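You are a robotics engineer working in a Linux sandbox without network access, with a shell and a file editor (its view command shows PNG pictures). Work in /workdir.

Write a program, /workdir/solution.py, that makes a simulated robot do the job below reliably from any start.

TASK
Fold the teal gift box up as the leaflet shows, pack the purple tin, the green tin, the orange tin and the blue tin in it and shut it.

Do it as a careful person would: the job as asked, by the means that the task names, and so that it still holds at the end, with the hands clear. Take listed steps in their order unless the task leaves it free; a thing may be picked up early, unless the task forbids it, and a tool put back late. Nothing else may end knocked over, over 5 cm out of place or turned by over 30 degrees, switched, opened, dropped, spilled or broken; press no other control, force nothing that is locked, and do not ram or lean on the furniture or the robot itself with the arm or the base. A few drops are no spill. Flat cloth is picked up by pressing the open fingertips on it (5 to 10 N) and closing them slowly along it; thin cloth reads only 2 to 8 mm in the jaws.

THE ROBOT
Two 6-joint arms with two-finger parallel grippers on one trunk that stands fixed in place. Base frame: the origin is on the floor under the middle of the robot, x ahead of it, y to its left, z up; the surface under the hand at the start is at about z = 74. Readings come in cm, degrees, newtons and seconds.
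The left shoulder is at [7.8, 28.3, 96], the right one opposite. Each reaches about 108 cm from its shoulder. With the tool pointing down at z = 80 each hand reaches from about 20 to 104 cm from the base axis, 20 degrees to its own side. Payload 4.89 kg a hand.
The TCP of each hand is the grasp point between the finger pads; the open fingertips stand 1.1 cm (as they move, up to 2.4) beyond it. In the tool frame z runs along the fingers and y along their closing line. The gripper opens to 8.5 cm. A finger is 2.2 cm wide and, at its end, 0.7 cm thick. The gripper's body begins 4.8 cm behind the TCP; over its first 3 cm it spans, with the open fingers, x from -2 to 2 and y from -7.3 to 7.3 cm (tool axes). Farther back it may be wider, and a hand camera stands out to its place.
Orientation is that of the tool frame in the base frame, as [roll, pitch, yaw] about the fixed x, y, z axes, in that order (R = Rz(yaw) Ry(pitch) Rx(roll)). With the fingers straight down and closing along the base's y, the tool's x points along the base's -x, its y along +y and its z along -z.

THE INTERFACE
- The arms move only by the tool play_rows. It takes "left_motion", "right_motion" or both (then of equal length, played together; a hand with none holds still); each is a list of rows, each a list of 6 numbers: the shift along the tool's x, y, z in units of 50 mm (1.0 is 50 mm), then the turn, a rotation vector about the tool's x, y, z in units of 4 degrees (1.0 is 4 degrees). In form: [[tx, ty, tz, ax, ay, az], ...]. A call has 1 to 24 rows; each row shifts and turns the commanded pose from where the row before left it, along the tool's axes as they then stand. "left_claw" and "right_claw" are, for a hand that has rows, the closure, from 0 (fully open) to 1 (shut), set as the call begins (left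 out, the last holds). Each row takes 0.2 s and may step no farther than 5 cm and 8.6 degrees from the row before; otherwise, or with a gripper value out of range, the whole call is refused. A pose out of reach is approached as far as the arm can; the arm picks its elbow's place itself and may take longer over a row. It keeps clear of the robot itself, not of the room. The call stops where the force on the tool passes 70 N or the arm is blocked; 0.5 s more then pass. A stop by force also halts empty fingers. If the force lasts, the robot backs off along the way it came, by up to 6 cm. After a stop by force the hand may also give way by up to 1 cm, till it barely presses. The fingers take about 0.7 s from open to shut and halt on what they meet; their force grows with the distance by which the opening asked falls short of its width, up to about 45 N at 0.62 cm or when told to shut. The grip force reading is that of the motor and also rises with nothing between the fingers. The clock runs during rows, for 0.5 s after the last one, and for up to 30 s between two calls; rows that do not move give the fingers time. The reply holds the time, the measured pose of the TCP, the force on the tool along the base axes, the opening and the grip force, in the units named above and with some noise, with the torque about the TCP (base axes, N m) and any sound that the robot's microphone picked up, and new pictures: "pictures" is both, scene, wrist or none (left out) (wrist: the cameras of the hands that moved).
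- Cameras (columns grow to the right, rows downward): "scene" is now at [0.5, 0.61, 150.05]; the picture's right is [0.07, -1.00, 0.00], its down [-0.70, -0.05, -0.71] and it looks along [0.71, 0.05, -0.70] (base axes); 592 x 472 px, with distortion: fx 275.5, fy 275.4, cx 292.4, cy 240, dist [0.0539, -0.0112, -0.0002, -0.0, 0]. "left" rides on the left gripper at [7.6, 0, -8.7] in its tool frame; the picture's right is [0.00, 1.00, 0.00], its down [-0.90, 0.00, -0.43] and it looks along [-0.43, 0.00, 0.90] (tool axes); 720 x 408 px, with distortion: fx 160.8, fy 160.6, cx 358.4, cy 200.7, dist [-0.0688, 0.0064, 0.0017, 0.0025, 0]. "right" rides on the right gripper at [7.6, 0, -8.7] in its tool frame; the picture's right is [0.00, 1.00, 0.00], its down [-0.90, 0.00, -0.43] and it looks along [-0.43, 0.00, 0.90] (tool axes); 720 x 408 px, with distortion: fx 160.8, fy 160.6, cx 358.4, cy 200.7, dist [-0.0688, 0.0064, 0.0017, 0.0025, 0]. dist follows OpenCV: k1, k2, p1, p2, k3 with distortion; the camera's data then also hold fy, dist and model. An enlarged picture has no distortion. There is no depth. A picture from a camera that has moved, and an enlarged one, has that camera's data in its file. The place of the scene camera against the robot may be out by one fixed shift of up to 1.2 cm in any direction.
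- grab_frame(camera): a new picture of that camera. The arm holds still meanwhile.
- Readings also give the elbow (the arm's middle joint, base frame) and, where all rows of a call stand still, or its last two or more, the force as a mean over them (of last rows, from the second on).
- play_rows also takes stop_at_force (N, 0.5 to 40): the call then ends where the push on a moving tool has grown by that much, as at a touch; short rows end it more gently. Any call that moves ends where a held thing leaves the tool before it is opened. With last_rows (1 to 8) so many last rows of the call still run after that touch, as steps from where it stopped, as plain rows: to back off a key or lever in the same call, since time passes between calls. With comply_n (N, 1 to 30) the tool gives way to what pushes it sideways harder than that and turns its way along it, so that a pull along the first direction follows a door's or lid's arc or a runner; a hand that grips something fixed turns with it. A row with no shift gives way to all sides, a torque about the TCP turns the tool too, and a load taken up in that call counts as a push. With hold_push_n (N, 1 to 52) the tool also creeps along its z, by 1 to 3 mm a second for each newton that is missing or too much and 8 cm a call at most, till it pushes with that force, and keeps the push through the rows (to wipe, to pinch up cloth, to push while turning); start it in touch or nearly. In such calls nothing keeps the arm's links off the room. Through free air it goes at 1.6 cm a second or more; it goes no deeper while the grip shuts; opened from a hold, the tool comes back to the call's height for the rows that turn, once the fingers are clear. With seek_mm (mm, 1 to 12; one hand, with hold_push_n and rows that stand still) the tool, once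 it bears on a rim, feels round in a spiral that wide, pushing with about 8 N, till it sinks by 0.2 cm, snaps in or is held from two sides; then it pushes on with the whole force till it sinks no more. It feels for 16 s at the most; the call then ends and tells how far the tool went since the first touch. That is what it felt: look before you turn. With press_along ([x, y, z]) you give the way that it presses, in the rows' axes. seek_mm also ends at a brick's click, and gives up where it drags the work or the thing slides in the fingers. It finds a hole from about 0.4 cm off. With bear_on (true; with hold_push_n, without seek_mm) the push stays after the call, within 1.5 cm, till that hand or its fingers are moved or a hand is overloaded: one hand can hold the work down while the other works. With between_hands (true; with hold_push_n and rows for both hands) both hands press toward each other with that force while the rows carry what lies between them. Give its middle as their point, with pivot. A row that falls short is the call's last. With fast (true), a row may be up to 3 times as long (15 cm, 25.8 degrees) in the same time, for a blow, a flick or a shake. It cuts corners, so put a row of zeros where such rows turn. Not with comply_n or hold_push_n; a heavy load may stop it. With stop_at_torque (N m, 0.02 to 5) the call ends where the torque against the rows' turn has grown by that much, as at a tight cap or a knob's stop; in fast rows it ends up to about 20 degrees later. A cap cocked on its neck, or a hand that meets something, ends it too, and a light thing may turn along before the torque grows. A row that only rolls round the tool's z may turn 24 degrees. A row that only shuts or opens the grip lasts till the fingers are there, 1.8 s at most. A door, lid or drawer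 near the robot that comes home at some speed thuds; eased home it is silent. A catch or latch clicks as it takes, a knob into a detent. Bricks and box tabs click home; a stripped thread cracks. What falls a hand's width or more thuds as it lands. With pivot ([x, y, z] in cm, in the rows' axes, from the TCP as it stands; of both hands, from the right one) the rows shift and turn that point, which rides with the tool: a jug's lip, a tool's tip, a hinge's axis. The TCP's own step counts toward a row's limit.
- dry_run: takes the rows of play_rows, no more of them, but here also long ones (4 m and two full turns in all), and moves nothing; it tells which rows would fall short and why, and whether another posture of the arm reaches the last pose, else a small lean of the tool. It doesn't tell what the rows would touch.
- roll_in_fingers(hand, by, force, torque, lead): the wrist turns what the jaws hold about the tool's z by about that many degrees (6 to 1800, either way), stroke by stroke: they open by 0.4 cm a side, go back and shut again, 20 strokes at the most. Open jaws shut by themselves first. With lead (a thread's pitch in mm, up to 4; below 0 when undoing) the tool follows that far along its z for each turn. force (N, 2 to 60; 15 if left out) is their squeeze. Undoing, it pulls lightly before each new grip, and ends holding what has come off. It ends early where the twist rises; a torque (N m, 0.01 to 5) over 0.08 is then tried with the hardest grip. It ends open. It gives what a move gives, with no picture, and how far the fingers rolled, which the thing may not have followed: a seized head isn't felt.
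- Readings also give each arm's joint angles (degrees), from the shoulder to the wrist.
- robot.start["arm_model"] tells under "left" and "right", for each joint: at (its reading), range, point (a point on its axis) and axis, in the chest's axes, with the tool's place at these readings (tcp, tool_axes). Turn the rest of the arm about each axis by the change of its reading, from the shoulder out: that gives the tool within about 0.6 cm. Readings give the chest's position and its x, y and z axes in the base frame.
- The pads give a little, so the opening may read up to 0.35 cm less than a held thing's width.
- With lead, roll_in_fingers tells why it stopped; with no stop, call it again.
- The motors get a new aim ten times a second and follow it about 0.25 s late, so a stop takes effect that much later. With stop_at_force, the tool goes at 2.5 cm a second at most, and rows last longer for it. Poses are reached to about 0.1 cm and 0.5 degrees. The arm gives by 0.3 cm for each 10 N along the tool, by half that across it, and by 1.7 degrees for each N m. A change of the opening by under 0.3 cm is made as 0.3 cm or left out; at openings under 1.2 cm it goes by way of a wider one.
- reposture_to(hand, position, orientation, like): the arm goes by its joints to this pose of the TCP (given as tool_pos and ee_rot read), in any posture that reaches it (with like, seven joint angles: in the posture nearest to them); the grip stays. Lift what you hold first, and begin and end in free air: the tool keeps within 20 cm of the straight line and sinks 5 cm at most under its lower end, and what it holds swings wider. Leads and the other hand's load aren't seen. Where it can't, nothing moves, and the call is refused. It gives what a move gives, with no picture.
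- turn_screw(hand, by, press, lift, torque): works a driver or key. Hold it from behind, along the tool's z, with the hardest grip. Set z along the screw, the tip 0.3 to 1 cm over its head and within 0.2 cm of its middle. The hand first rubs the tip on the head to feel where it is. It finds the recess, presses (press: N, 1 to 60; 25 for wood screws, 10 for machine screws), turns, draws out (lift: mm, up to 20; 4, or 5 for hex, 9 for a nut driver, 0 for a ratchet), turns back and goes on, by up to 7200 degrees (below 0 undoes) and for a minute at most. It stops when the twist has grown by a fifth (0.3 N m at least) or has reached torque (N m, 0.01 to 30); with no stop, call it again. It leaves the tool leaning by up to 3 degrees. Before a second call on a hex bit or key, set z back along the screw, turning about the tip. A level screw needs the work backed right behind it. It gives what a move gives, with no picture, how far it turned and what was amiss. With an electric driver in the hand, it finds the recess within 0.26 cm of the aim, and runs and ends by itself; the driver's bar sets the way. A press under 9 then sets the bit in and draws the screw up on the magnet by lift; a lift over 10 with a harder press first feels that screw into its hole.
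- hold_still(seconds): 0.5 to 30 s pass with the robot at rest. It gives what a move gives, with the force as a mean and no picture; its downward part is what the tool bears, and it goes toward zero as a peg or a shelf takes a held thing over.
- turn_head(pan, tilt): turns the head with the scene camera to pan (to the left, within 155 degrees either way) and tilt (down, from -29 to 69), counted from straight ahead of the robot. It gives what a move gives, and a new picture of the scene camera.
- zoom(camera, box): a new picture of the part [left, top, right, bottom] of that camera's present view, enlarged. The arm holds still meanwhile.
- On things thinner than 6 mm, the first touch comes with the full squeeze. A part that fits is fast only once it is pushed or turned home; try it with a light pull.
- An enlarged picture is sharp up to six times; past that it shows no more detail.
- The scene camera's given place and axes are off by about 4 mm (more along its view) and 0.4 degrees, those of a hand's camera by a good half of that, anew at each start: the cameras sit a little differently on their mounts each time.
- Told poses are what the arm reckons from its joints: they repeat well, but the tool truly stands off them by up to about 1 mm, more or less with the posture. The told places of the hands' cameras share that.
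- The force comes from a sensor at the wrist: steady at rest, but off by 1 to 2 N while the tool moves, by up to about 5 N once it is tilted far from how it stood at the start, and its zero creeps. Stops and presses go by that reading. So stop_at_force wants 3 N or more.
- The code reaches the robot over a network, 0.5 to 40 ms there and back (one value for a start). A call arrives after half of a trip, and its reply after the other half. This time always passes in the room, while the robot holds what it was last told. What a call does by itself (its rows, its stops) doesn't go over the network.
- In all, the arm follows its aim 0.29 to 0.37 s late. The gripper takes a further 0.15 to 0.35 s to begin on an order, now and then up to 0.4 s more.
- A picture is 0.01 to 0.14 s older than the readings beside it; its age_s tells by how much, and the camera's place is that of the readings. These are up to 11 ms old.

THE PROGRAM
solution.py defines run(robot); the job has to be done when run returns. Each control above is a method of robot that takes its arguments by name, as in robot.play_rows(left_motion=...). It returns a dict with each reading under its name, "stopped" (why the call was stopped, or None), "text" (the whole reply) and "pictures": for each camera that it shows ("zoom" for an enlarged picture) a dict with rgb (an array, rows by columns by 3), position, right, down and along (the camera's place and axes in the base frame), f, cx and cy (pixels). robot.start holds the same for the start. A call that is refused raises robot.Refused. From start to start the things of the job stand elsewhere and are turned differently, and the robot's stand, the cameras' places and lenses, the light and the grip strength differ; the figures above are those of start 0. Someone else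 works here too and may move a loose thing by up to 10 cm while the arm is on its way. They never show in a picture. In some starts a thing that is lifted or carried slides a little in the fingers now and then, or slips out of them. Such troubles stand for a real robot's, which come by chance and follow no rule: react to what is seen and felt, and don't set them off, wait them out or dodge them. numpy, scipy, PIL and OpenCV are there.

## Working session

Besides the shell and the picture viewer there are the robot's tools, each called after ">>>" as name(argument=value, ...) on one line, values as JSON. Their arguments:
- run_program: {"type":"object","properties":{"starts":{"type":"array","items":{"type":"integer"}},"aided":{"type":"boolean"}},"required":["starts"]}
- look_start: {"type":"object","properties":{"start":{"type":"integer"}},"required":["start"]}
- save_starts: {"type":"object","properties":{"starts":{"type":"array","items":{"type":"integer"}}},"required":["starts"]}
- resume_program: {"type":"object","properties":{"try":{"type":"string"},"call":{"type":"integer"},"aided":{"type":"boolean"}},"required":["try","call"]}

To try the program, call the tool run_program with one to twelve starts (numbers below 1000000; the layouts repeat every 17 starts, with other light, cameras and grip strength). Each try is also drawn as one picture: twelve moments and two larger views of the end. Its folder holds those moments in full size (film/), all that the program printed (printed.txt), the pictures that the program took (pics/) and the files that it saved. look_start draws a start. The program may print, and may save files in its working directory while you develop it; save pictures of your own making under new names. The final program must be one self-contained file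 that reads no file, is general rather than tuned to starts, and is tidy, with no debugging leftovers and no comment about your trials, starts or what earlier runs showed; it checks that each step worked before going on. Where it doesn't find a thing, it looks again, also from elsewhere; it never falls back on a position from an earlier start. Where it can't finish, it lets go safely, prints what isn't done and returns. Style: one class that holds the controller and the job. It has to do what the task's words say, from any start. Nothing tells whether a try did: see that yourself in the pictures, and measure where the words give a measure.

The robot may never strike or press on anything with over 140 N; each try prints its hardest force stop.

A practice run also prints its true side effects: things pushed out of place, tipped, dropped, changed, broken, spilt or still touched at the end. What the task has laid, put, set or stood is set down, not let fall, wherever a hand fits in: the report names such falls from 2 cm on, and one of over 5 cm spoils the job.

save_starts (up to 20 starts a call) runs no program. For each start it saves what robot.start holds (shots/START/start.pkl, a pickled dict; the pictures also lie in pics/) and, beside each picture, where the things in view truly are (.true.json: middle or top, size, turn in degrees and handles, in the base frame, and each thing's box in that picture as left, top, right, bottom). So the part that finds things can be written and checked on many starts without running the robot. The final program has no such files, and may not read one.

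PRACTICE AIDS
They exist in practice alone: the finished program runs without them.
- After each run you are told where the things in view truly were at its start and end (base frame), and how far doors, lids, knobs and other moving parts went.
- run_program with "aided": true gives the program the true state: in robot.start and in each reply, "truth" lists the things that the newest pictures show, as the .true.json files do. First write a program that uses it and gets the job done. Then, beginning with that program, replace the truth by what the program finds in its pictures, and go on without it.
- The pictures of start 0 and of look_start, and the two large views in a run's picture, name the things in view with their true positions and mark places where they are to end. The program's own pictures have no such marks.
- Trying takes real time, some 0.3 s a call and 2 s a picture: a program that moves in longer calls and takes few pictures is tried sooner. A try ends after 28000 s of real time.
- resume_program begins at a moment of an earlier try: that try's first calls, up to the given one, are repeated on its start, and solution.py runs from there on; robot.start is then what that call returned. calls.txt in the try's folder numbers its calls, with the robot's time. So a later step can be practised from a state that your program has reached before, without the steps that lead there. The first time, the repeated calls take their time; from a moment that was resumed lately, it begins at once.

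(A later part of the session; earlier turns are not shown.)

View /workdir/pics/a.png

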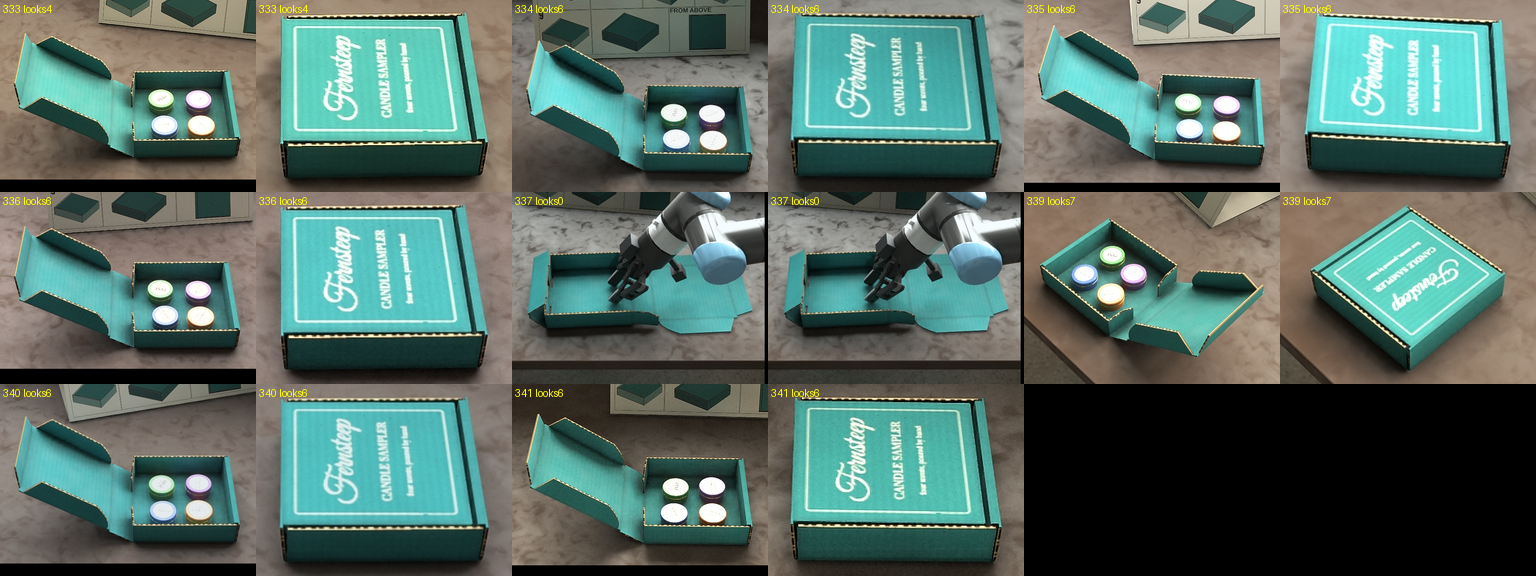

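```bash
cd /workdir; cat dev/p4.py
```

```text
    # ---------------------------------------------------------------- folding

    def crack(self, hand, hinge, out, length, push, arc=40):
        """Lever a flat panel off the table by its cut edge. Gives the hinge as felt, or None if it slips off."""
        camera = self.own_end(hand) if out[0] else -X
        down = 7

        def pad(radius, z):
            return self.finger(hinge + out * (radius + PAD_THICKNESS) + UP * (z - CARD / 2), -UP, camera)

        self.travel(hand, pad(length + 0.7, 0.7), 7, opening=0, rest=2)
        free = self.force(hand)
        self.go(hand, pad(length + 0.7, -0.2), step=0.25, rest=2)
        for tries in range(6):
            force = self.force(hand) - free
            if force @ out > push - 2 and force[2] > down / 2:
                break
            deeper = -UP * np.clip((down - force[2]) / ARM_STIFFNESS, -0.3, 0.4)
            inward = -self.box_axes() @ out * (np.clip((push - force @ out) / 22, -0.3, 0.6) if tries else 1.1)
            tip, axes = self.aimed_tip(hand)
            self.go(hand, (tip + deeper, axes), (tip + deeper + inward, axes), step=0.15, rest=2)
        felt = (self.to_box(self.tip(hand)) - hinge) @ out - PAD_THICKNESS - length + 0.15
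        start, axes = self.aimed_tip(hand)
        start[2] = self.tip(hand)[2]
        swing = [slope(out, angle)[0] * (length - 0.1 * min(1, angle / 20)) - out * length
                 for angle in np.linspace(0, arc, 5)]
        self.go(hand, *[(start + self.box_axes() @ by, axes) for by in swing], rest=2)
        if (self.force(hand) - free) @ out > 4:
            return hinge + out * felt
        self.shift(hand, self.box_axes() @ (out * 3 + UP))
        return None

    def get_under(self, hand, hinge, out, length, camera, scoop):
        """Bring the fingers' narrow side under the edge of a panel that stands a little off the table."""
        def edge_on(radius, z):
            return self.finger(hinge + out * (radius + PAD_HALF_WIDTH) + UP * (z - CARD / 2), -UP, camera)

        if self.tip(hand)[2] > self.table + 6:
            self.travel(hand, edge_on(length + 1, 2.2), 7, opening=0)
        else:
            self.go(hand, (edge_on(length + 1, 2.2)[0], self.aim[hand][1]), edge_on(length + 1, 2.2))
        self.go(hand, *[edge_on(length + more, 0.15) for more in (0.5, -0.3, -0.9)], edge_on(length - scoop, 0.65))

    def fold_over(self, hand, name, at, top, seconds, firm=0, push=21):
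        """Lift a panel off the table and bend it so far over that it springs back to where it belongs."""
        _, hinge, out, outline = PANELS[name]
        length = ((np.array(outline) - hinge) @ out).max()
        hinge, out = np.array([*hinge, CARD / 2]) + at * Y, np.array([*out, 0.0])
        free = self.force(hand)
        if self.folds[name] < 12:
            hinge = self.crack(hand, hinge, out, length, push)
            if hinge is None:
                return
        camera = -X if out[0] else self.own_end(hand)

        def holding(angle):
            return self.finger(beside(hinge, out, angle, length), -UP, camera)

        if name.endswith('side'):
            hinge = hinge - 2 * Y
        self.get_under(hand, hinge, out, length, camera, 1.0)
        self.go(hand, *map(holding, np.linspace(45, top, 9)), rest=2)
        while firm and top < 160 and np.linalg.norm(self.force(hand) - free) < firm:
            top += 4
            self.go(hand, holding(top), rest=2)
        felt = np.linalg.norm(self.force(hand) - free) > 2
        self.folds[name] = top * (0.57 if seconds else 0.5) if felt else 15.0
        if seconds:
            self.wait(seconds)
        self.go(hand, *map(holding, np.linspace(top, 55, 6)))
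        self.shift(hand, self.box_axes() @ (out * 0.5 + UP * 4))

    def fold_ear(self, hand, name, top, lean):
        """Sweep an ear round its upright hinge, with the fingertips low and leading."""
        side, _, out, outline = PANELS[name]
        outward, onward = np.sign(outline[0][0]) * X, np.array([*out, 0.0])
        hinge = outward * (8.1 + 1.2 * cos(self.folds[side]) / sin(self.folds[side])) + onward * 8.4 + UP * 1.2

        def behind_ear(angle, gap=0.0, up=0.0):
            along, behind = onward * cos(angle) - outward * sin(angle), outward * cos(angle) + onward * sin(angle)
            axes = tool_axes(leaning(behind, lean), -X)
            half = PAD_HALF_WIDTH * abs(behind @ axes[:, 0]) + 1.25 * abs(behind @ axes[:, 1])
            return self.finger(hinge + along * 4 + behind * (half + CARD / 2 + gap) + UP * up, axes[:, 2])

        self.travel(hand, behind_ear(-5, 1.2), 7, opening=0)
        self.go(hand, *map(behind_ear, np.linspace(-5, top, 15)), rest=2)
        self.wait(3)
        self.go(hand, *map(behind_ear, np.linspace(top, 65, 7)), behind_ear(65, up=5))
        self.folds[name] = top * 0.55

    def fold_until(self, hand, name, least, fold, *arguments, **options):
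        """Make a fold, and again for as long as a look shows that it stands at less than it should."""
        tries = 0
        while self.folds[name] < least:
            if tries == 4:
                raise RuntimeError(f"the {name} doesn't stay folded")
            tries += 1
            with suppress(RuntimeError):
                fold(hand, name, *arguments, **options)
            self.stand_by(hand)
            self.look(name)

    def on_inner_wall(self, wall, bend, overlap):
        """The fingers' pose behind the inner wall, for the front wall's angle and the bend above it."""
        top = np.array([0, -8.65, CARD / 2]) + 4.35 * slope(-Y, wall)[0] + 0.6 * slope(-Y, wall + 0.6 * bend)[0]
        return self.finger(beside(top, -Y, wall + bend, 4.2, overlap), -UP, -Y)

    def raise_front(self, inward):
        """Lift the front wall by the inner wall's edge, curl that over the ears and press the wall's top flat."""
        hand = self.front_hand
        if self.folds['wall top'] + self.folds['inner wall'] < 12:
            if self.crack(hand, np.array([0, -13.0, CARD / 2]), -Y, 4.8, 19, arc=42) is None:
                return False
        self.get_under(hand, np.array([0, -8.5, CARD / 2]), -Y, 9.15, -Y, 1.15)
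        steps = ((5, 42, 2), (15, 42, 2.3), (30, 40, 2.3), (45, 35, 2.3), (60, 28, 2.2),
                 (75, 20, 2), (88, 15, 1.8), (90, 30, 1.6), (90, 50, 1.4), (90, 70, 1.3))
        self.go(hand, *[self.on_inner_wall(*step) for step in steps], step=0.8, rest=2)
        pressing = [self.finger((0, y + inward, z), -UP, -Y) for y, z in ((-8.1, 5.7), (-8.62, 5.1), (-8.68, 2.9))]
        self.go(hand, *pressing, step=0.3, rest=2)
        self.wait(3)
        flat = self.tip(hand)[2] < self.table + WALL_HEIGHT + 0.2
        self.shift(hand, 9 * UP, step=1.5)
        return flat

    def roll_inner_wall(self):
        """Catch the front wall with one pad, and with the other turn the inner wall down and in at its very foot."""
        hand = self.front_hand

        def outer_pad(opening, lean, y, z, back=0):
            along = leaning(-Y, lean)
            return self.finger(np.array([0, y, z]) + slope(Y, lean)[0] * opening / 2 - along * back, along)

        arc = [np.array([-8.65, CARD / 2]) + 3.4 * np.array([-cos(angle), sin(angle)]) for angle in range(14, 80, 13)]
        self.travel(hand, outer_pad(7.5, 45, *arc[0], back=7), 11, opening=7.5)
        self.go(hand, *[outer_pad(7.5, 45, *point) for point in arc], step=1, rest=1)
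        steps = ((5.8, 45, -9.2, 3.5), (4.2, 45, -9.1, 3.5), (4.2, 20, -9.1, 3.5), (4.2, 0, -9.0, 3.2),
                 (3.8, 0, -8.95, 2.5), (3.4, 0, -8.9, 2.0), (3.0, 0, -8.9, 1.5), (3.0, 0, -8.9, 0.45),
                 (2.3, 0, -8.9, 0.45), (1.6, 0, -8.9, 0.5), (0.3, 0, -8.5, 0.6))
        for opening, lean, y, z in steps:
            self.go(hand, outer_pad(opening, lean, y, z), opening=opening, step=0.4, turn=5, rest=3)
            if np.linalg.norm(self.force(hand)) > 30:
                break
        flat = self.now[f'{hand}_width'] < 1.15
        self.shift(hand, 0, opening=4.5, rest=3)
        self.shift(hand, 8 * UP)
        return flat

    def press_tabs_home(self):
        hand = self.front_hand
        for x in (0, -4.5, 4.5):
            self.travel(hand, self.finger((x, -8.35, 5.4)), 7, opening=0, rest=3)
            self.go(hand, self.finger((x, -8.35, 3.0)), step=0.3, rest=4)
            self.go(hand, self.finger((x, -8.35, 6)), step=1)
            if self.clicks >= 2:
                return

    def fold_front(self):
        """Raise the front wall and roll the inner wall in over the ears, until both tabs have clicked."""
        guesses = [{'front wall': wall, 'wall top': min(0.6 * bend, 90), 'inner wall': bend - min(0.6 * bend, 90)}
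                   for wall in np.arange(0, 91, 10.0) for bend in np.arange(0, 181, 15.0)]
        for _ in range(5):
            if self.clicks >= 2:
                return
            with suppress(RuntimeError):
                bend = self.folds['wall top'] + self.folds['inner wall']
                raised = bend > 55 or self.raise_front(0.3 if self.folds['front wall'] > 30 else 0)
                if bend > 160 or raised and self.roll_inner_wall():
                    self.press_tabs_home()
            self.stand_by(self.front_hand)
            if self.clicks >= 2:
                self.folds.update({name: 90.0 for name in PANELS
                                   if name in guesses[0] or name.endswith(('side', 'front ear'))})
            self.look(guesses=guesses if self.clicks < 2 else ())
        if self.clicks < 2:
            raise RuntimeError("the inner wall's tabs don't click home")

    def fold_tray(self):
        """The leaflet's steps 2 to 5: the sides, the front ears, the front wall and the inner wall."""
        self.bring_to_work(0.55 if self.folds['near side'] < 12 else 1.5)
        self.stand_by(self.front_hand)
        self.hold_down(self.lid_hand, 0, 5.4, 48)
        for word in ('far', 'near'):
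            self.fold_until(self.front_hand, f'{word} side', 72, self.fold_over, -0.5, 140, 8, firm=10.5, push=19)
        for word in ('far', 'near'):
            self.fold_until(self.front_hand, f'{word} front ear', 65, self.fold_ear, 165, 13)
        self.fold_front()

    def fold_back_ears(self):
        self.bring_to_work(1.5)
        self.stand_by(self.lid_hand)
        self.hold_down(self.front_hand, 0, -1.9, 25)
        for word in ('near', 'far'):
            self.fold_until(self.lid_hand, f'{word} back ear', 70, self.fold_ear, 155, 7)

    def crease_lid(self):
        """Crease the lid's wings and flap while the table still backs them. The flap is left springy."""
        self.bring_to_work(1.5)
        self.stand_by(self.lid_hand)
        self.hold_down(self.front_hand, 0, 17.5, 48, lean=30)
        for word in ('far', 'near'):
            self.fold_until(self.lid_hand, f'{word} wing', 87, self.fold_over, 23, 167, 8)
        self.fold_until(self.lid_hand, 'flap', 35, self.fold_over, 0, 100, 0)

    def swing_lid_up(self, hand, name):
        """Pinch the near wing and swing the back wall upright, with the lid on it."""
        up_wing = slope(-X, self.folds['near wing'])[0]
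        back = Y * cos(45) + up_wing * sin(45)
        rest = self.folds[name]

        def pinch(angle, away=0):
            swing = turned(X * angle)
            tip = swing @ (np.array([-7.75, 13.85, 0]) + up_wing * 1.5 + back * away) + (0, 8.65, CARD / 2)
            return self.finger(tip, swing @ -back, swing @ Y)

        self.travel(hand, pinch(rest, 7), 7, opening=3.4)
        if not self.go(hand, pinch(rest), rest=2, stop_at_force=12):
            return
        self.go(hand, pinch(rest), opening=0, rest=4)
        with suppress(RuntimeError):
            if self.now[f'{hand}_width'] > CARD / 2:
                self.go(hand, *map(pinch, np.linspace(rest, 92, 12)), rest=5)
        self.go(hand, *map(pinch, (74, 66, 58, 50, 42)))
        self.go(hand, pinch(42), opening=3.4, rest=3)
        self.go(hand, pinch(42, 7))
        self.folds[name] = 31.0

    def fold_back_wall(self):
        self.stand_by(self.lid_hand)
        self.hold_down(self.front_hand, 2, -8.35, 10, lean=45, z=WALL_HEIGHT)
        self.fold_until(self.lid_hand, 'back wall', 18, self.swing_lid_up)

    # ---------------------------------------------------------------- packing and shutting

    def pack_tin(self, colour, hand, lean):
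        """Carry a held tin to a free slot, over the open lid if it comes from that end, and stand it there."""
        def rating(slot):
            room = min([np.linalg.norm(self.to_box(self.tins[other])[:2] - slot) for other in self.packed] + [5.3])
            return 20 * room + slot[1] * self.own_end(hand)[1] + slot[0] / 2

        x, y = max(SLOTS, key=rating)
        side = unit([-1, -np.sign(x * y), 0])
        place, axes = self.finger((x, y, CARD), leaning(side, lean), side)
        low = WALL_HEIGHT + HEADROOM
        above = np.array([*on_tin(place, axes)[:2], self.table + low]), axes
        start = self.to_box(self.tip(hand))
        if start[1] > 8:
            height = self.outline()[:, 2].max() - self.table + HEADROOM
            path = self.over(hand, (self.to_base((0, np.clip(start[1], 12, 23), height)), axes), height)
            path += [(self.to_base((x, 10, low)), axes), above]
        else:
            path = self.over(hand, above, low)
        path.append((on_tin(place, axes) + 2.7 * UP, axes))
        if self.go(hand, *path, carrying=True, step=3) and self.set_tin_down(hand, place, axes, 1.7):
            self.tins[colour] = place
            self.packed.add(colour)
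        elif self.holds_tin(hand):
            raise RuntimeError(f'the {colour} tin finds nothing to stand on')
        self.park(hand)

    def pack_tins(self):
        """Pack the tins one after the other, until a look shows them all in the tray, clear of its walls."""
        self.park(*HANDS)
        for _ in range(16):
            strays = self.look_in_tray()
            left = [colour for colour in TIN_HUES if colour not in self.packed]
            if not left:
                return
            if strays:
                colour = min(left, key=lambda colour: len(self.not_at[colour]))
                self.tins[colour] = strays[0]
            else:
                colour = left[0]
                self.look_for_tin(colour)
            held = self.pick_tin(colour)
            if held:
                (self.pack_tin if held[1] == PACKING_LEAN and not strays else self.set_aside)(colour, *held)
        raise RuntimeError("the tins can't all be packed")

    def on_front_wall(self, lean, sink):
        """A pose of shut fingers on the front wall's top, from which they can tip upright to overhang it."""
        along, under = slope(Y, lean - 90)
        return self.finger(np.array([2, -8.785, WALL_HEIGHT - sink]) - 0.45 * under, along, -Y)

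    def behind_lid(self, wall, lid, length, lean, gap=0.0):
        """The fingers' pose with a corner behind the lid, some length from its hinge, at these two folds."""
        along, behind = slope(Y, wall + lid)
        half = slope(Y, -lean)[0] * PAD_HALF_WIDTH
        hinge = np.array([-2, 8.65, CARD / 2]) + 4.35 * slope(Y, wall)[0]
        touch = hinge + along * length + behind * (CARD / 2 + gap)
        return self.finger(touch + half * np.sign(half @ behind), leaning(Y, lean), Y)

    def swing_lid_shut(self):
        """Swing the lid over from behind, while the other hand's finger turns the flap in behind the front wall."""
        hand, guide = self.lid_hand, self.front_hand
        wall, lid = self.folds['back wall'], self.folds['lid']

        def on_lid(*angles):
            return [self.behind_lid(90, angle, 9.8 + 0.015 * angle, 35) for angle in angles]

        height = self.outline()[:, 2].max() - self.table + 3
        if wall + lid < 60:
            self.travel(hand, self.behind_lid(wall, lid, 19, 45, 1.5), height, opening=0)
            steps = [(wall, lid, 14.8, 45, 1), ((wall + 55) / 2, lid, 14.8, 45), (55, lid, 14.3, 45),
                     (63, lid, 12, 43), (70, lid, 10, 40), (80, lid, 9.3, 35), (90, lid, 9.5, 35)]
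        else:
            self.travel(hand, self.behind_lid(wall, lid, 12, 35, 5), height, opening=0)
            steps = [(wall, lid, 9, 35, 1)] + [(angle, lid, 9, 35) for angle in np.linspace(wall, 90, 5)]
        self.go(hand, *[self.behind_lid(*step) for step in steps], step=2.5, rest=2)
        self.go(hand, *on_lid(*np.linspace(min(lid + 10, 68), 68, 8)), step=2.5, rest=2)
        self.go(guide, *[self.on_front_wall(lean, 0.8) for lean in (28, 21, 14, 7, 0)], rest=2)
        self.go(hand, *on_lid(73, 78, 83), step=0.3, rest=2)
        self.go(guide, *[self.on_front_wall(lean, 0.8) for lean in (7, 14, 21, 28)], self.on_front_wall(35, -7))
        self.go(hand, *on_lid(86, 89, 91), step=0.3, rest=4, stop_at_force=14)
        self.go(hand, *on_lid(88, 50))
        self.folds.update({'back wall': 87.0, 'lid': 93.0, 'flap': 88.0})

    def shut_lid(self):
        """Shut the lid on the packed tins, and see that it stays down with the hands clear."""
        guesses = [{'back wall': wall, 'lid': lid, 'flap': 88.0 if wall + lid > 162 else self.folds['flap']}
                   for wall in np.arange(7, 88, 8.0) for lid in np.arange(1, 99, 3.0) if -55 < lid - wall < 15]
        for _ in range(5):
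            self.look(guesses=guesses)
            if self.folds['back wall'] + self.folds['lid'] > 174:
                return
            if self.folds['back wall'] < 18:
                self.fold_back_wall()
                self.park(*HANDS)
            self.descend(self.front_hand, self.on_front_wall(35, -0.5), 9, 0)
            self.go(self.front_hand, self.on_front_wall(35, 0.7), step=0.6, rest=2)
            self.look()
            if np.linalg.norm(self.on_front_wall(35, 0.3)[0] - self.tip(self.front_hand)) < 1:
                self.swing_lid_shut()
            self.park(*HANDS)
            self.wait(5)
        raise RuntimeError("the lid doesn't stay shut")

    # ---------------------------------------------------------------- the whole job

    def let_go(self):
        """Put back a tin that is held, take the fingers off the box and park both hands."""
        for hand in HANDS:
            with suppress(RuntimeError, self.robot.Refused):
                self.release(hand)
                if self.holds_tin(hand):
                    place, axes = self.carried[hand], self.aim[hand][1]
                    self.travel(hand, (on_tin(place, axes) + 4 * UP, axes), self.clear_height(self.tip(hand), place))
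                    self.set_tin_down(hand, place, axes)
                elif self.now[f'{hand}_width'] > self.opening[hand] + CARD / 2:
                    self.shift(hand, 0, opening=self.now[f'{hand}_width'] + 2, rest=3)
                self.shift(hand, -6 * self.aim[hand][1][:, 2])
        with suppress(RuntimeError, self.robot.Refused):
            self.park(*HANDS)

    def attempt(self, step):
        """Take a step. Where it fails, let go, look at the box afresh and take the step again."""
        for failures in range(4):
            try:
                if failures and step != self.survey:
                    self.look()
                step()
                return True
            except (RuntimeError, ValueError, self.robot.Refused) as trouble:
                print(f'{step.__name__}: {trouble}')
                self.let_go()
        return False

    def run(self):
        steps = {
            'finding the blank': self.survey,
            'folding the sides and the front': self.fold_tray,
            'folding the back ears': self.fold_back_ears,
            "creasing the lid's wings and flap": self.crease_lid,
            'raising the back wall': self.fold_back_wall,
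            'packing the tins': self.pack_tins,
            'shutting the lid': self.shut_lid,
        }
        for done, step in enumerate(steps.values()):
            if not self.attempt(step):
                print(f"Not done: {', '.join(list(steps)[done:])}.")
                return
        print('The box is folded, packed and shut.')
```

```bash
cd /workdir/runs/105_start337; ls; cat printed.txt; wc -l calls.txt; sed -n 100,230p calls.txt | cut -c1-200; ls pics | head -80
```

```text
calls.txt
film
film.png
pics
printed.txt
solution.py
fold_tray: the inner wall's tabs don't click home
fold_tray: the inner wall's tabs don't click home
fold_tray: the inner wall's tabs don't click home
fold_tray: the inner wall's tabs don't click home
Not done: folding the sides and the front, folding the back ears, creasing the lid's wings and flap, raising the back wall, packing the tins, shutting the lid.
616 calls.txt
100 230.0 s play_rows
101 231.7 s play_rows
102 234.0 s play_rows
103 236.1 s play_rows
104 238.4 s play_rows
105 240.1 s play_rows
106 242.5 s play_rows
107 244.4 s play_rows
108 245.9 s play_rows
109 247.6 s play_rows
110 249.1 s play_rows
111 250.6 s play_rows
112 251.7 s play_rows
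113 254.0 s play_rows
114 257.3 s play_rows
115 258.6 s play_rows
116 260.9 s play_rows
117 264.2 s play_rows
118 265.5 s play_rows
119 267.9 s play_rows
120 271.2 s play_rows
121 272.5 s play_rows
122 275.2 s play_rows
123 275.3 s zoom
124 279.8 s play_rows
125 283.2 s play_rows
126 285.1 s play_rows
127 286.8 s play_rows
128 289.1 s play_rows
129 291.2 s play_rows
130 292.9 s play_rows
131 295.3 s play_rows
132 297.0 s play_rows
133 298.9 s play_rows
134 300.7 s play_rows
135 301.6 s play_rows
136 303.8 s play_rows
137 305.3 s play_rows
138 306.8 s play_rows
139 308.3 s play_rows
140 309.4 s play_rows
141 311.7 s play_rows
142 315.0 s play_rows
143 316.3 s play_rows
144 318.6 s play_rows
145 321.7 s play_rows
146 323.0 s play_rows
147 325.5 s play_rows
148 328.8 s play_rows
149 330.1 s play_rows
150 332.8 s play_rows
151 332.8 s zoom
152 337.3 s play_rows
153 340.6 s play_rows
154 342.5 s play_rows
155 344.2 s play_rows
156 346.5 s play_rows
157 348.6 s play_rows
158 351.0 s play_rows
159 352.7 s play_rows
160 354.4 s play_rows
161 356.3 s play_rows
162 357.8 s play_rows
163 359.2 s play_rows
164 361.1 s play_rows
165 362.0 s play_rows
166 364.4 s play_rows
167 365.9 s play_rows
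168 367.0 s play_rows
169 370.3 s play_rows
170 373.6 s play_rows
171 374.9 s play_rows
172 377.1 s play_rows
173 380.4 s play_rows
174 381.7 s play_rows
175 384.2 s play_rows
176 387.5 s play_rows
177 388.8 s play_rows
178 391.5 s play_rows
179 391.6 s zoom
180 396.0 s play_rows
181 399.5 s play_rows
182 401.4 s play_rows
183 403.1 s play_rows
184 405.4 s play_rows
185 407.5 s play_rows
186 409.9 s play_rows
187 411.9 s play_rows
188 413.8 s play_rows
189 414.7 s play_rows
190 417.1 s play_rows
191 419.6 s play_rows
192 421.1 s play_rows
193 422.6 s play_rows
194 424.1 s play_rows
195 425.6 s play_rows
196 426.7 s play_rows
197 429.0 s play_rows
198 432.3 s play_rows
199 433.6 s play_rows
200 435.9 s play_rows
201 439.2 s play_rows
202 440.5 s play_rows
203 443.0 s play_rows
204 446.1 s play_rows
205 447.4 s play_rows
206 450.1 s play_rows
207 450.1 s zoom
208 451.8 s zoom
209 451.9 s zoom
210 453.7 s zoom
211 453.9 s zoom
212 458.5 s play_rows
213 461.8 s play_rows
214 463.7 s play_rows
215 465.4 s play_rows
216 467.7 s play_rows
217 469.8 s play_rows
218 472.2 s play_rows
219 473.9 s play_rows
220 476.2 s play_rows
221 478.5 s play_rows
222 480.4 s play_rows
223 481.3 s play_rows
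224 482.8 s play_rows
225 484.3 s play_rows
226 486.5 s play_rows
227 488.0 s play_rows
228 489.1 s play_rows
229 491.8 s play_rows
230 491.8 s zoom
000_left.json
000_left.png
000_right.json
000_right.png
000_scene.json
000_scene.png
002_scene.json
002_scene.png
003_zoom.json
003_zoom.png
010_left.json
010_left.png
012_left.json
012_left.png
016_left.json
016_left.png
020_zoom.json
020_zoom.png
021_scene.json
021_scene.png
022_zoom.json
022_zoom.png
023_zoom.json
023_zoom.png
024_zoom.json
024_zoom.png
025_zoom.json
025_zoom.png
026_zoom.json
026_zoom.png
027_zoom.json
027_zoom.png
035_zoom.json
035_zoom.png
036_zoom.json
036_zoom.png
037_zoom.json
037_zoom.png
038_zoom.json
038_zoom.png
039_zoom.json
039_zoom.png
040_zoom.json
040_zoom.png
047_zoom.json
047_zoom.png
069_zoom.json
069_zoom.png
090_zoom.json
090_zoom.png
098_zoom.json
098_zoom.png
105_zoom.json
105_zoom.png
151_zoom.json
151_zoom.png
183_zoom.json
183_zoom.png
214_zoom.json
214_zoom.png
244_zoom.json
244_zoom.png
245_zoom.json
245_zoom.png
246_zoom.json
246_zoom.png
247_zoom.json
247_zoom.png
248_zoom.json
248_zoom.png
269_zoom.json
269_zoom.png
275_zoom.json
275_zoom.png
276_zoom.json
276_zoom.png
277_zoom.json
277_zoom.png
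278_zoom.json
278_zoom.png
```

```bash
cd /workdir/dev; cat dbg.py; cat rfull.py; cat st.py; cat mk.sh; cat lg.sh
```

```text
import pickle, time, traceback, sys
np.set_printoptions(precision=2, floatmode='fixed', suppress=True, linewidth=250)
SHORT={'near side':'nS','far side':'fS','near front ear':'nFe','far front ear':'fFe','front wall':'FW','wall top':'WT','inner wall':'IW','near back ear':'nBe','far back ear':'fBe','near wing':'nW','far wing':'fW','flap':'fl','back wall':'BW','lid':'lid'}
LOG=open('log.txt','w')
def say(*a): print(*a,file=LOG,flush=True)
class Spy:
    def __init__(s,robot):
        s.r=robot; s.truth={}; s.fresh=set(); s.calls=0; s.start=robot.start; s.Refused=robot.Refused; s.take(robot.start)
    def take(s,r):
        s.fresh=set()
        for t in r.get('truth',[]) or []:
            k=t['name'].replace('teal gift box ',''); s.truth[k]=t; s.fresh.add(k)
        return r
    def __getattr__(s,k):
        def call(**a):
            s.calls+=1; r=s.take(getattr(s.r,k)(**a))
            if r.get('stopped') and 'as much as' not in r['stopped']: say('   STOP',s.calls,r['stopped'][11:62])
            if 'heard' in r['text']: say('   ',re.findall('heard.*',r['text']))
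            if 'out of reach' in r['text']: say('   ',re.findall('.*out of reach.*',r['text']))
            return r
        return call
class Dbg(GiftBoxJob):
    verbose=()
    def __init__(s,robot):
        super().__init__(Spy(robot)); s.looks=[]
    def tf(s):
        T=s.robot.truth; out={}
        for k in SHORT:
            n=k.replace('near','left' if s.mirror>0 else 'right').replace('far','right' if s.mirror>0 else 'left').replace(' wing',' lid wing').replace('flap','lid flap')
            if n in T: out[k]=T[n]['now']
        return out
    def tp(s):
        t=s.robot.truth.get('teal gift box'); return None if t is None else np.array([*t['centre'][:2],t['yaw']+90])
    last={}
    def ta(s,every=False):
        T=s.tf(); out=' '.join(f"{SHORT[k]}{v:.0f}" for k,v in T.items() if (abs(v)>1.5 if every else abs(v-s.last.get(k,0))>1.5))
        Dbg.last={k:(v if abs(v-s.last.get(k,0))>1.5 else s.last.get(k,0)) for k,v in T.items()}; return out
    def log(s,*a): say(f"[{s.robot.calls} {s.now['clock']:.0f}s]",*a)
    def save(s):
        st={k:v for k,v in s.__dict__.items() if k not in('robot','now','looks','verbose')}; st['scene']={**st['scene'],'rgb':np.zeros((472,592,0),np.uint8)}
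        pickle.dump(st,open(f'state{s.robot.calls}.pkl','wb'))
    def look(s,*u,**kw):
        before=(s.pose.copy(),dict(s.folds)); v=super().look(*u,**kw); T=s.tf(); tp=s.tp()
        s.looks.append(dict(view=v,before=before,unsure=u,pose=s.pose,folds=dict(s.folds),tf=T,tp=tp,table=s.table,mirror=s.mirror,call=s.robot.calls))
        s.save()
        s.log('look',s.pose if tp is None else f"{s.pose} err{wrap(s.pose-tp)}",f"s{edge_support(v,s.placed()):.2f}",' '.join(f"{SHORT[k]}{s.folds[k]:.0f}"+(f"/{T[k]:.0f}" if k in T else '') for k in SHORT if k in u or k in (kw.get('guesses') or [{}])[0] or abs(s.folds[k]-T.get(k,s.folds[k]))>9))
        return v
    def move(s,paths,**k):
        r=super().move(paths,**k)
        f=sys._getframe(1); names=[]
        while f: names.append(f.f_code.co_name); f=f.f_back
        hit=[n for n in names if n in s.verbose]
        if hit and k.get('rest'):
            for h in paths: s.log(h[0],'tip',s.to_box(s.tip(h)),'F',s.force(h),f"w{s.now[h+'_width']:.2f}",s.ta())
        return r
    def step(s,name,*a,**k):
        r=getattr(s,name)(*a,**k); s.save(); s.log('<<',name); return r
    def attempt(s,step):
        r=super().attempt(step); s.save(); s.log('<<',step.__name__,r); return r
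    def let_go(s):
        e=sys.exc_info(); s.log('TROUBLE',[f'{t.name}:{t.lineno}' for t in traceback.extract_tb(e[2])][1:],repr(e[1])[:150]); super().let_go()
    def end(s):
        pickle.dump(s.looks,open('looks.pkl','wb')); s.log('end',s.ta(True)); print(s.ta(True))
def guarded(robot,f,state=None):
    b=Dbg(robot)
    if state: b.__dict__.update(state); b.robot.calls=CALL0
    try: f(b)
    except Exception: print('FAILED',[f'{t.name}:{t.lineno}' for t in traceback.extract_tb(sys.exc_info()[2])][2:],repr(sys.exc_info()[1]))
    b.end()
def _pick(s,c):
    r=GiftBoxJob.pick_tin(s,c); s.log('pick',c,s.tins[c][:2],r,r and s.now[r[0]+'_width']); return r
Dbg.pick_tin=_pick
def _crack(s,*a,**k):
    r=GiftBoxJob.crack(s,*a,**k); s.log('crack','FAIL' if r is None else f"felt {(r-a[1])@a[2]:.2f}",'F',s.force(a[0])); return r
Dbg.crack=_crack
def _wait(s,t):
    GiftBoxJob.wait(s,t); h=[h for h in HANDS if h not in s.holding_down][0]
    if s.verbose: s.log('held',t,'F',s.force(h),s.ta())
Dbg.wait=_wait
STEPS=['survey','fold_tray','fold_back_ears','crease_lid','fold_back_wall','pack_tins','shut_lid']

def _tin(s,c):
    old=s.tins.get(c); r=GiftBoxJob.look_for_tin(s,c); t=s.robot.truth.get(c+' tin')
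    if old is None or np.linalg.norm(r-old)>1.2 or (t and np.linalg.norm(r[:2]-t['centre'][:2])>.8): s.log('tin',c,r[:2],'true',t and t['centre'])
    return r
Dbg.look_for_tin=_tin
def _slide(s,w):
    s.log('slide',w); GiftBoxJob.slide_blank(s,w)
Dbg.slide_blank=_slide

_ft=find_tin; SC=[]
def find_tin(v,c,*a):
    r=_ft(v,c,*a); SC.append((c[0]+('h' if v['position'][2]<130 else 's'),round(r[1],2))); return r
_end=Dbg.end
def _e(s): s.log('scores',' '.join(f'{a}{b}' for a,b in SC if b>.2)); _end(s)
Dbg.end=_e

def _ex(s,h,c):
    f=GiftBoxJob.examine_tin(s,h,c); t=s.robot.truth.get(c+' tin')
    s.log('examine',c,None if f is None else (s.to_box(s.tins[c]),f),'err',t and s.tins[c]+1.1*UP-t['centre']); return f
Dbg.examine_tin=_ex
def _cg(s,h,c,p,g):
    r=GiftBoxJob.choose_grip(s,h,c,p,g)
    if r[0]!=15: s.log('grip',p,round(heading_of(r[1][:,0])),r[0])
    return r
Dbg.choose_grip=_cg
def _dw(s,h,p):
    GiftBoxJob.draw_from_walls(s,h,p); s.log('drawn',s.to_box(p),'tip',s.to_box(s.tip(h)),'F',s.force(h))
Dbg.draw_from_walls=_dw
def _play(s,**a):
    fr=sys._getframe(1); n=[]
    while fr: n.append(fr.f_code.co_name); fr=fr.f_back
    return GiftBoxJob.play(s,**a,pictures='scene' if 'roll_inner_wall' in n and s.to_box(s.tip(s.front_hand))[2]<1.8 else 'none')
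Dbg.play=_play
def run(robot):
    def f(b):
        b.verbose=('raise_front','roll_inner_wall')
        b.run()
    guarded(robot,f)
import sys,pickle,base64,zlib,glob,numpy as np
st=pickle.load(open(f'/workdir/runs/{sys.argv[1]}/state{sys.argv[2]}.pkl','rb'))
st['scene']={k:v for k,v in st['scene'].items() if k!='truth'}
st['scene']['rgb']=np.zeros((472,592,3),np.uint8)
open('/workdir/dev/state.py','w').write(f"import base64,zlib\nSTATE=pickle.loads(zlib.decompress(base64.b64decode({base64.b64encode(zlib.compress(pickle.dumps(st)))!r})))\nCALL0={sys.argv[2]}\n")
#!/bin/bash
cd /workdir/dev; cat "$@" > /workdir/solution.py; python3 -m py_compile /workdir/solution.py
#!/bin/bash
grep -v "left the tool" /workdir/runs/$1/log.txt | sed -E 's/err\[[^]]*\]//; s/  +/ /g; s/\[ /[/g' | cut -c1-${2:-120}
```

```bash
cd /workdir/dev; cat p2.py
```

```text
class GiftBoxJob:
    """The controller of both arms and the job itself."""

    def __init__(self, robot):
        self.robot = robot
        self.now = robot.start
        self.aim = {hand: self.tool_pose(hand) for hand in HANDS}
        self.opening = {hand: self.now[f'{hand}_width'] for hand in HANDS}
        self.holding_down = {}
        self.scene = None
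        self.scene_fix = np.zeros(6)
        self.table = 74.0
        self.edge = None
        self.pose = None
        self.mirror = 1
        self.lid_hand, self.front_hand = HANDS
        self.folds = dict.fromkeys(PANELS, 0.0)
        self.tins = {}
        self.not_at = {colour: [] for colour in TIN_HUES}
        self.packed = set()
        self.carried = {}
        self.misses = 0
        self.random = np.random.default_rng(0)
        self.clicks = 0

    # ---------------------------------------------------------------- moving

    def tool_pose(self, hand):
        axes = Rotation.from_euler('xyz', self.now[f'{hand}_ee_rot'], degrees=True).as_matrix()
        return np.array(self.now[f'{hand}_tool_pos'], float), axes

    def tip(self, hand):
        """Where the point between the fingertips is, in the base frame."""
        position, axes = self.tool_pose(hand)
        return position + axes[:, 2] * finger_reach(self.opening[hand])

    def force(self, hand):
        """The force on a hand, along the box's axes."""
        return np.array(self.now.get(f'{hand}_mean force', self.now[f'{hand}_ft_force'])) @ self.box_axes()

    def box_axes(self):
        lid_way = level(self.pose[2])
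        return np.column_stack([self.mirror * np.cross(lid_way, UP), lid_way, UP])

    def to_base(self, point):
        return np.array([*self.pose[:2], self.table]) + self.box_axes() @ point

    def to_box(self, point):
        return (point - np.array([*self.pose[:2], self.table])) @ self.box_axes()

    def depth(self, point):
        """How far behind the table's edge a point lies."""
        return point[:2] @ self.edge[0][:2] - self.edge[1]

    def finger(self, tip, along=-UP, camera=-X):
        """A pose of the fingertips, given in the box frame."""
        axes = self.box_axes()
        return self.to_base(tip), tool_axes(axes @ along, axes @ camera)

    def own_end(self, hand):
        return Y if hand == self.lid_hand else -Y

    def play(self, **arguments):
        self.now = self.robot.play_rows(**arguments)
        self.clicks += ' '.join(re.findall(r'heard:.*', self.now['text'])).count('click')
        return self.now['stopped']

    def move(self, paths, opening=None, step=4.5, turn=8.0, rest=0, carrying=False, **options):
        """Lead fingertips through poses (hand -> list). False if a touch or a lost load ended it."""
        self.opening.update(dict.fromkeys(paths, opening) if opening is not None else {})
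        options.update({f'{hand}_claw': 1 - opening / FULL_OPENING for hand in paths if opening is not None})
        paths = {hand: [within_reach(hand, *pose) for pose in poses] for hand, poses in paths.items()}
        ahead = [{hand: (tip - axes[:, 2] * finger_reach(self.opening[hand]), axes)
                  for hand, (tip, axes) in zip(paths, poses)} for poses in zip(*paths.values())]
        ahead += ahead[-1:] * rest
        for _ in range(30):
            ahead = in_steps(self.aim, ahead, step, turn)
            batch = ahead[:24]
            rows = {f'{hand}_motion': as_rows([self.aim[hand]] + [poses[hand] for poses in batch]) for hand in paths}
            stopped = self.play(**rows, **options)
            if stopped or 'out of reach' in self.now['text']:
                self.aim.update({hand: self.tool_pose(hand) for hand in (HANDS if stopped else paths)})
                if stopped and ('as much as was asked' in stopped or carrying and 'left the tool' in stopped):
                    return False
                reason = stopped or 'a pose is out of reach'
                for hand, push in self.holding_down.items():
                    self.bear(hand, push)
                if 'left the tool' not in reason:
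                    raise RuntimeError(reason)
                row = re.search(r'row (\d+)', stopped)
                ahead = ahead[min(int(row.group(1)), len(batch)) - 1 if row else 0:]
                continue
            self.aim.update(batch[-1])
            ahead = ahead[24:]
            if not ahead:
                return True
        raise RuntimeError('a move is stopped again and again')

    def go(self, hand, *poses, **options):
        return self.move({hand: list(poses)}, **options)

    def aimed_tip(self, hand):
        position, axes = self.aim[hand]
        return position + axes[:, 2] * finger_reach(self.opening[hand]), axes

    def shift(self, hand, by, **options):
        tip, axes = self.aimed_tip(hand)
        return self.go(hand, (tip + by, axes), **options)

    def drawn_in(self, point):
        """A point, brought forward if it lies near whatever stands at the back of the table."""
        return point - max(0, self.depth(point) - 30) * self.edge[0] if self.edge else point

    def over(self, hand, pose, height):
        """The poses that lead up to a height, across, and down to a pose."""
        ends = [(np.array([*tip[:2], max(tip[2], self.table + height)]), axes)
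                for tip, axes in (self.aimed_tip(hand), pose)]
        return [ends[0], *[(self.drawn_in(tip), axes) for tip, axes in ends], ends[1], pose]

    def travel(self, hand, pose, height=8, rest=1, **options):
        """Go through free air to a pose, and reckon further moves from where the hand has truly come to rest."""
        arrived = self.go(hand, *self.over(hand, pose, height), rest=rest, **options)
        self.aim[hand] = self.tool_pose(hand)
        return arrived

    def touch_down(self, hand, depth, **options):
        """Lower a hand slowly until it bears on something. False if it doesn't."""
        return not self.shift(hand, -UP * depth, step=0.2, stop_at_force=4, **options)

    def wait(self, seconds):
        self.now = self.robot.hold_still(seconds=seconds)

    def bear(self, hand, push):
        down = self.aim[hand][1].T @ -UP
        self.play(**{f'{hand}_motion': [[0.0] * 6] * 6}, hold_push_n=push, bear_on=True, press_along=down.tolist())

    def descend(self, hand, pose, height, opening):
        """Travel to above a pose, and come down to it feeling for anything in the way."""
        self.travel(hand, self.over(hand, pose, height)[-2], height, opening=opening)
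        if not self.go(hand, pose, rest=2, stop_at_force=12):
            raise RuntimeError(f'the {hand} hand meets something on its way down')

    def hold_down(self, hand, x, y, push, lean=35, z=CARD):
        """Pin the box to the table with a hand that leans toward its own end, and see that it is the right spot."""
        own = self.own_end(hand)
        spot = np.array([x, y, z + 0.15]) + PAD_HALF_WIDTH * (UP * sin(lean) - own * cos(lean))
        self.release(hand)
        self.descend(hand, self.finger(spot, leaning(own, lean), own), 9, 4.5)
        self.bear(hand, push)
        self.holding_down[hand] = push
        self.look()
        if np.linalg.norm(self.to_box(self.tip(hand)) - spot) > 1.5:
            raise RuntimeError('the box has been moved')

    def release(self, hand):
        if self.holding_down.pop(hand, None):
            self.aim[hand] = self.tool_pose(hand)
            self.shift(hand, UP * 4, rest=1)
            self.aim[hand] = self.tool_pose(hand)

    def stand_by(self, hand, height=10):
        """Take a hand out of the scene camera's view, beyond its own end of the box."""
        self.release(hand)
        self.travel(hand, self.finger((-3, 42 if hand == self.lid_hand else -29, height + 2)), height)

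    def park(self, *hands):
        for hand in hands:
            self.release(hand)
        rests = {hand: (np.array([42, 58 if hand == 'left' else -58, self.table + 28]), tool_axes(-UP, -X))
                 for hand in hands}
        if any(np.linalg.norm(self.tip(hand) - rests[hand][0]) > 1 for hand in hands):
            self.move({hand: self.over(hand, pose, 20) for hand, pose in rests.items()})

    # ---------------------------------------------------------------- seeing

    def picture(self, reply, fix=None):
        view = dict(next(iter(reply['pictures'].values())))
        view['position'] = np.array(view['position'], float)
        view['axes'] = np.array([view['right'], view['down'], view['along']], float)
        return view if fix is None else remounted(view, fix)

    def turn_head(self, pan, tilt):
        self.now = self.robot.turn_head(pan=pan, tilt=tilt)
        self.scene = self.picture(self.now)

    def zoom(self, camera, whole, points, fix=None):
        """An enlarged picture of the part of a camera's view `whole` that holds these points."""
        pixels = project(whole if fix is None else remounted(whole, fix), points)
        size = np.array(whole['rgb'].shape[1::-1])
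        half = size / 2 * np.clip((np.ptp(pixels, axis=0) / size).max(), 1 / 8, 1)
        middle = np.clip((pixels.min(axis=0) + pixels.max(axis=0)) / 2, half, size - half)
        box = [int(value) for value in (*(middle - half), *(middle + half))]
        return self.picture(self.robot.zoom(camera=camera, box=box), fix)

    def placed(self, pose=None, folds=None):
        return place_panels(self.pose if pose is None else pose, folds or self.folds, self.table, self.mirror)

    def outline(self, guess=None):
        """Points along the edges of all panels, in the base frame."""
        placed = self.placed(folds={**self.folds, **(guess or {})})
        return np.concatenate([SAMPLES[name][0] @ matrix.T + offset for name, (matrix, offset) in placed.items()])

    def view_box(self, margin=3, guesses=()):
        outline = np.concatenate([self.outline(guess)[::3] for guess in (None, *guesses[::5])])
        points = np.concatenate([outline + margin * way for way in (X, -X, Y, -Y, 2 * UP)])
        return {**self.zoom('scene', self.scene, points, self.scene_fix), 'arms': self.arm_balls()}

    def arm_balls(self):
        """Balls (middle, radius) that hold the hands and forearms."""
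        balls = []
        for hand in HANDS:
            tip, axes = self.tip(hand), self.tool_pose(hand)[1]
            balls += [(tip - axes[:, 2] * back, min(3 + 0.6 * back, 8)) for back in range(0, 28, 3)]
            balls.append((tip + axes @ HAND_SHAPE[-1][:3], 3))
            balls += [(middle, 12) for middle in np.linspace(tip - 33 * axes[:, 2], self.now[f'{hand}_elbow'], 8)]
        return balls

    def fit_box(self, view, reaches=(1.2, 0.7, 0.4, 0.35)):
        """Fit the box's pose, and the folds that are neither flat nor locked square, to a picture."""
        bent = [name for name, angle in self.folds.items() if angle not in (0, 90)]

        def folds(change):
            return {**self.folds, **{name: self.folds[name] + more for name, more in zip(bent, change[3:])}}

        change = fit_edges(lambda c: [(view, self.placed(self.pose + c[:3], folds(c)))],
                           [2, 2, 4] + [1.5] * len(bent), reaches)
        self.pose, self.folds = self.pose + change[:3], folds(change)
        return edge_support(view, self.placed())

    def agreement(self, view, guess, reach):
        """How well a picture agrees with the model, if some folds stand as guessed."""
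        found, lacking = count_edges(view, self.placed(folds={**self.folds, **guess}), reach)
        return found - 0.7 * lacking

    def gauge(self, view, name):
        """Set a fold to the angle at which the model agrees best with a picture.

        A far panel shows nearly the same outline flat and upright, so there what the hand has felt counts for more.
        """
        angles, trust = np.arange(0, 115, 3.0), 0.25 if name in ('far side', 'far wing') else 0.04
        scores = [self.agreement(view, {name: angle}, 0.22) - trust * abs(angle - self.folds[name]) for angle in angles]
        self.folds[name] = angles[np.convolve(np.pad(scores, 1, 'edge'), [1, 2, 1], 'valid').argmax()]

    def look(self, *unsure, guesses=(), astray=False):
        """Find the box's pose anew. Measure the folds named, and choose among guesses at linked folds."""
        pose, folds, fits = self.pose, self.folds, []
        for margin in (3, 14, 25)[astray:]:
            self.pose, self.folds = pose, dict(folds)
            view = self.view_box(margin, guesses)
            if margin > 3:
                self.pose, _ = match_silhouette(view, folds, self.table, self.mirror, pose, margin,
                                                pose[2] + np.arange(-2 * margin, 2 * margin + 1, 2))
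                view = self.view_box(3, guesses)
            support = self.fit_box(view)
            if guesses:
                self.folds.update(max(guesses, key=lambda guess: self.agreement(view, guess, 0.55)))
                support = self.fit_box(view)
            if unsure:
                for name in unsure:
                    self.gauge(view, name)
                support = self.fit_box(view, (0.5, 0.35))
            fits.append((support, margin, self.pose, self.folds, view))
            if support > 0.7:
                break
        support, _, self.pose, self.folds, view = max(fits)
        if support < 0.45:
            self.pose, self.folds = pose, folds
            raise RuntimeError("the box isn't seen")
        return view

    def survey(self):
        """Find the blank and the table's edge, and share out the work between the hands."""
        self.park(*HANDS)
        for pan, tilt in ((0, 45), (35, 45), (-35, 45), (0, 30), (0, 60)):
            self.turn_head(pan, tilt)
            self.pose, score = match_silhouette(self.scene, self.folds, self.table, self.mirror,
                                                level(pan) * 75, 40, np.arange(0, 360, 4))
            if score > 0.65:
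                break
        else:
            raise RuntimeError("the blank isn't seen")
        self.fit_box(self.view_box(), (2.0, 1.2, 0.7))
        self.calibrate()
        self.scene = self.picture(self.robot.grab_frame(camera='scene'))
        self.edge = find_table_edge(remounted(self.scene, self.scene_fix), self.pose, self.table)
        if self.edge is None:
            raise RuntimeError("the table's edge isn't seen")
        self.mirror = 1 if np.cross(level(self.pose[2]), UP) @ self.edge[0] > 0 else -1
        self.lid_hand, self.front_hand = HANDS[::self.mirror]

    def calibrate(self):
        """Feel the table's height, and correct the scene camera by a hand camera's views of the blank."""
        hand = hand_for(self.pose)
        middle = self.to_base((0, 0, 0))
        self.travel(hand, (middle + UP * 2.5, tool_axes(-UP, -X)), 16, opening=0)
        if not self.touch_down(hand, 5):
            raise RuntimeError("the table isn't felt")
        self.shift(hand, -0.4 * UP, step=0.2, rest=2)
        self.table = self.tip(hand)[2] - CARD
        views = []
        for side, along in ((Y, 5), (Y, -9), (-Y, 0)):
            tip = np.array([middle[0] - 3, middle[1] + along, self.table + 13])
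            if side[1] < 0:
                self.go(hand, (tip, tool_axes(-UP, -X)))
            self.travel(hand, (tip, tool_axes(-UP, side)), 6)
            views.append(self.picture(self.robot.grab_frame(camera=hand)))
        self.go(hand, (tip, tool_axes(-UP, -X)))
        self.park(hand)
        scene = self.view_box()
        self.pose, _ = match_silhouette(scene, self.folds, self.table, self.mirror, self.pose, 12,
                                        self.pose[2] + np.arange(-30, 31, 2))

        def scenes(change):
            placed = self.placed(self.pose + change[:3])
            return [(remounted(scene, change[3:9]), placed)] + [(remounted(v, change[9:]), placed) for v in views]

        change = fit_edges(scenes, [3, 3, 4] + [0.8] * 3 + [0.4] * 3 + [0.25] * 6, (3, 2, 1, 0.6, 0.35, 0.35))
        if min(edge_support(*pair) for pair in scenes(change)) < 0.35:
            raise RuntimeError("the cameras disagree about the blank")
        self.pose, self.scene_fix = self.pose + change[:3], self.scene_fix + change[3:9]
```

```bash
cd /workdir/runs/105_start337; sed -n 28,124p calls.txt | awk '{printf "%s:%s:%s ", $1,$2,substr($4,1,4)} END {print ""}'; ls pics/*zoom.png | head -30 | tr '\n' ' '; cd /workdir; python3 dev/m.py pics/a.png 3 0.8 runs/105_start337/pics/{090,098,105,151,183,214}_zoom.png; cat dev/m.py
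```

```text
28:54.1:play 29:54.1:zoom 30:54.2:zoom 31:54.3:zoom 32:54.4:zoom 33:54.4:zoom 34:54.5:zoom 35:58.0:play 36:62.9:play 37:67.2:play 38:69.8:play 39:69.8:zoom 40:75.3:play 41:78.0:play 42:81.1:play 43:83.2:play 44:85.3:play 45:88.6:play 46:90.1:play 47:93.0:play 48:94.3:play 49:95.6:play 50:96.9:play 51:105.4:hold 52:107.3:play 53:108.2:play 54:111.3:play 55:111.3:zoom 56:116.3:play 57:118.2:play 58:121.3:play 59:123.2:play 60:124.7:play 61:126.8:play 62:130.1:play 63:131.6:play 64:134.5:play 65:135.8:play 66:137.1:play 67:138.4:play 68:146.9:hold 69:148.8:play 70:149.7:play 71:152.8:play 72:152.8:zoom 73:156.5:play 74:160.6:play 75:164.1:hold 76:166.6:play 77:169.3:play 78:169.3:zoom 79:172.8:play 80:176.9:play 81:180.4:hold 82:182.9:play 83:185.4:play 84:185.5:zoom 85:188.7:play 86:190.6:play 87:193.7:play 88:195.8:play 89:197.3:play 90:199.4:play 91:202.7:play 92:204.2:play 93:209.7:play 94:210.8:play 95:215.1:play 96:218.6:hold 97:220.5:play 98:224.8:play 99:228.1:play 100:230.0:play 101:231.7:play 102:234.0:play 103:236.1:play 104:238.4:play 105:240.1:play 106:242.5:play 107:244.4:play 108:245.9:play 109:247.6:play 110:249.1:play 111:250.6:play 112:251.7:play 113:254.0:play 114:257.3:play 115:258.6:play 116:260.9:play 117:264.2:play 118:265.5:play 119:267.9:play 120:271.2:play 121:272.5:play 122:275.2:play 123:275.3:zoom 124:279.8:play 
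pics/003_zoom.png pics/020_zoom.png pics/022_zoom.png pics/023_zoom.png pics/024_zoom.png pics/025_zoom.png pics/026_zoom.png pics/027_zoom.png pics/035_zoom.png pics/036_zoom.png pics/037_zoom.png pics/038_zoom.png pics/039_zoom.png pics/040_zoom.png pics/047_zoom.png pics/069_zoom.png pics/090_zoom.png pics/098_zoom.png pics/105_zoom.png pics/151_zoom.png pics/183_zoom.png pics/214_zoom.png pics/244_zoom.png pics/245_zoom.png pics/246_zoom.png pics/247_zoom.png pics/248_zoom.png pics/269_zoom.png pics/275_zoom.png pics/276_zoom.png #!/usr/bin/env python3
"""montage: m.py out cols scale files..."""
import sys
from PIL import Image, ImageDraw
out,cols,sc=sys.argv[1],int(sys.argv[2]),float(sys.argv[3]); fs=sys.argv[4:]
ims=[Image.open(f).convert('RGB') for f in fs]
ims=[i.resize((int(i.width*sc),int(i.height*sc)),Image.LANCZOS) for i in ims]
w=max(i.width for i in ims);h=max(i.height for i in ims)
W=Image.new('RGB',(w*cols,h*((len(ims)+cols-1)//cols)))
for k,(i,f) in enumerate(zip(ims,fs)):
    W.paste(i,((k%cols)*w,(k//cols)*h)); ImageDraw.Draw(W).text(((k%cols)*w+3,(k//cols)*h+3),f.split('/')[-1],fill=(255,255,0))
W.save(out)
```

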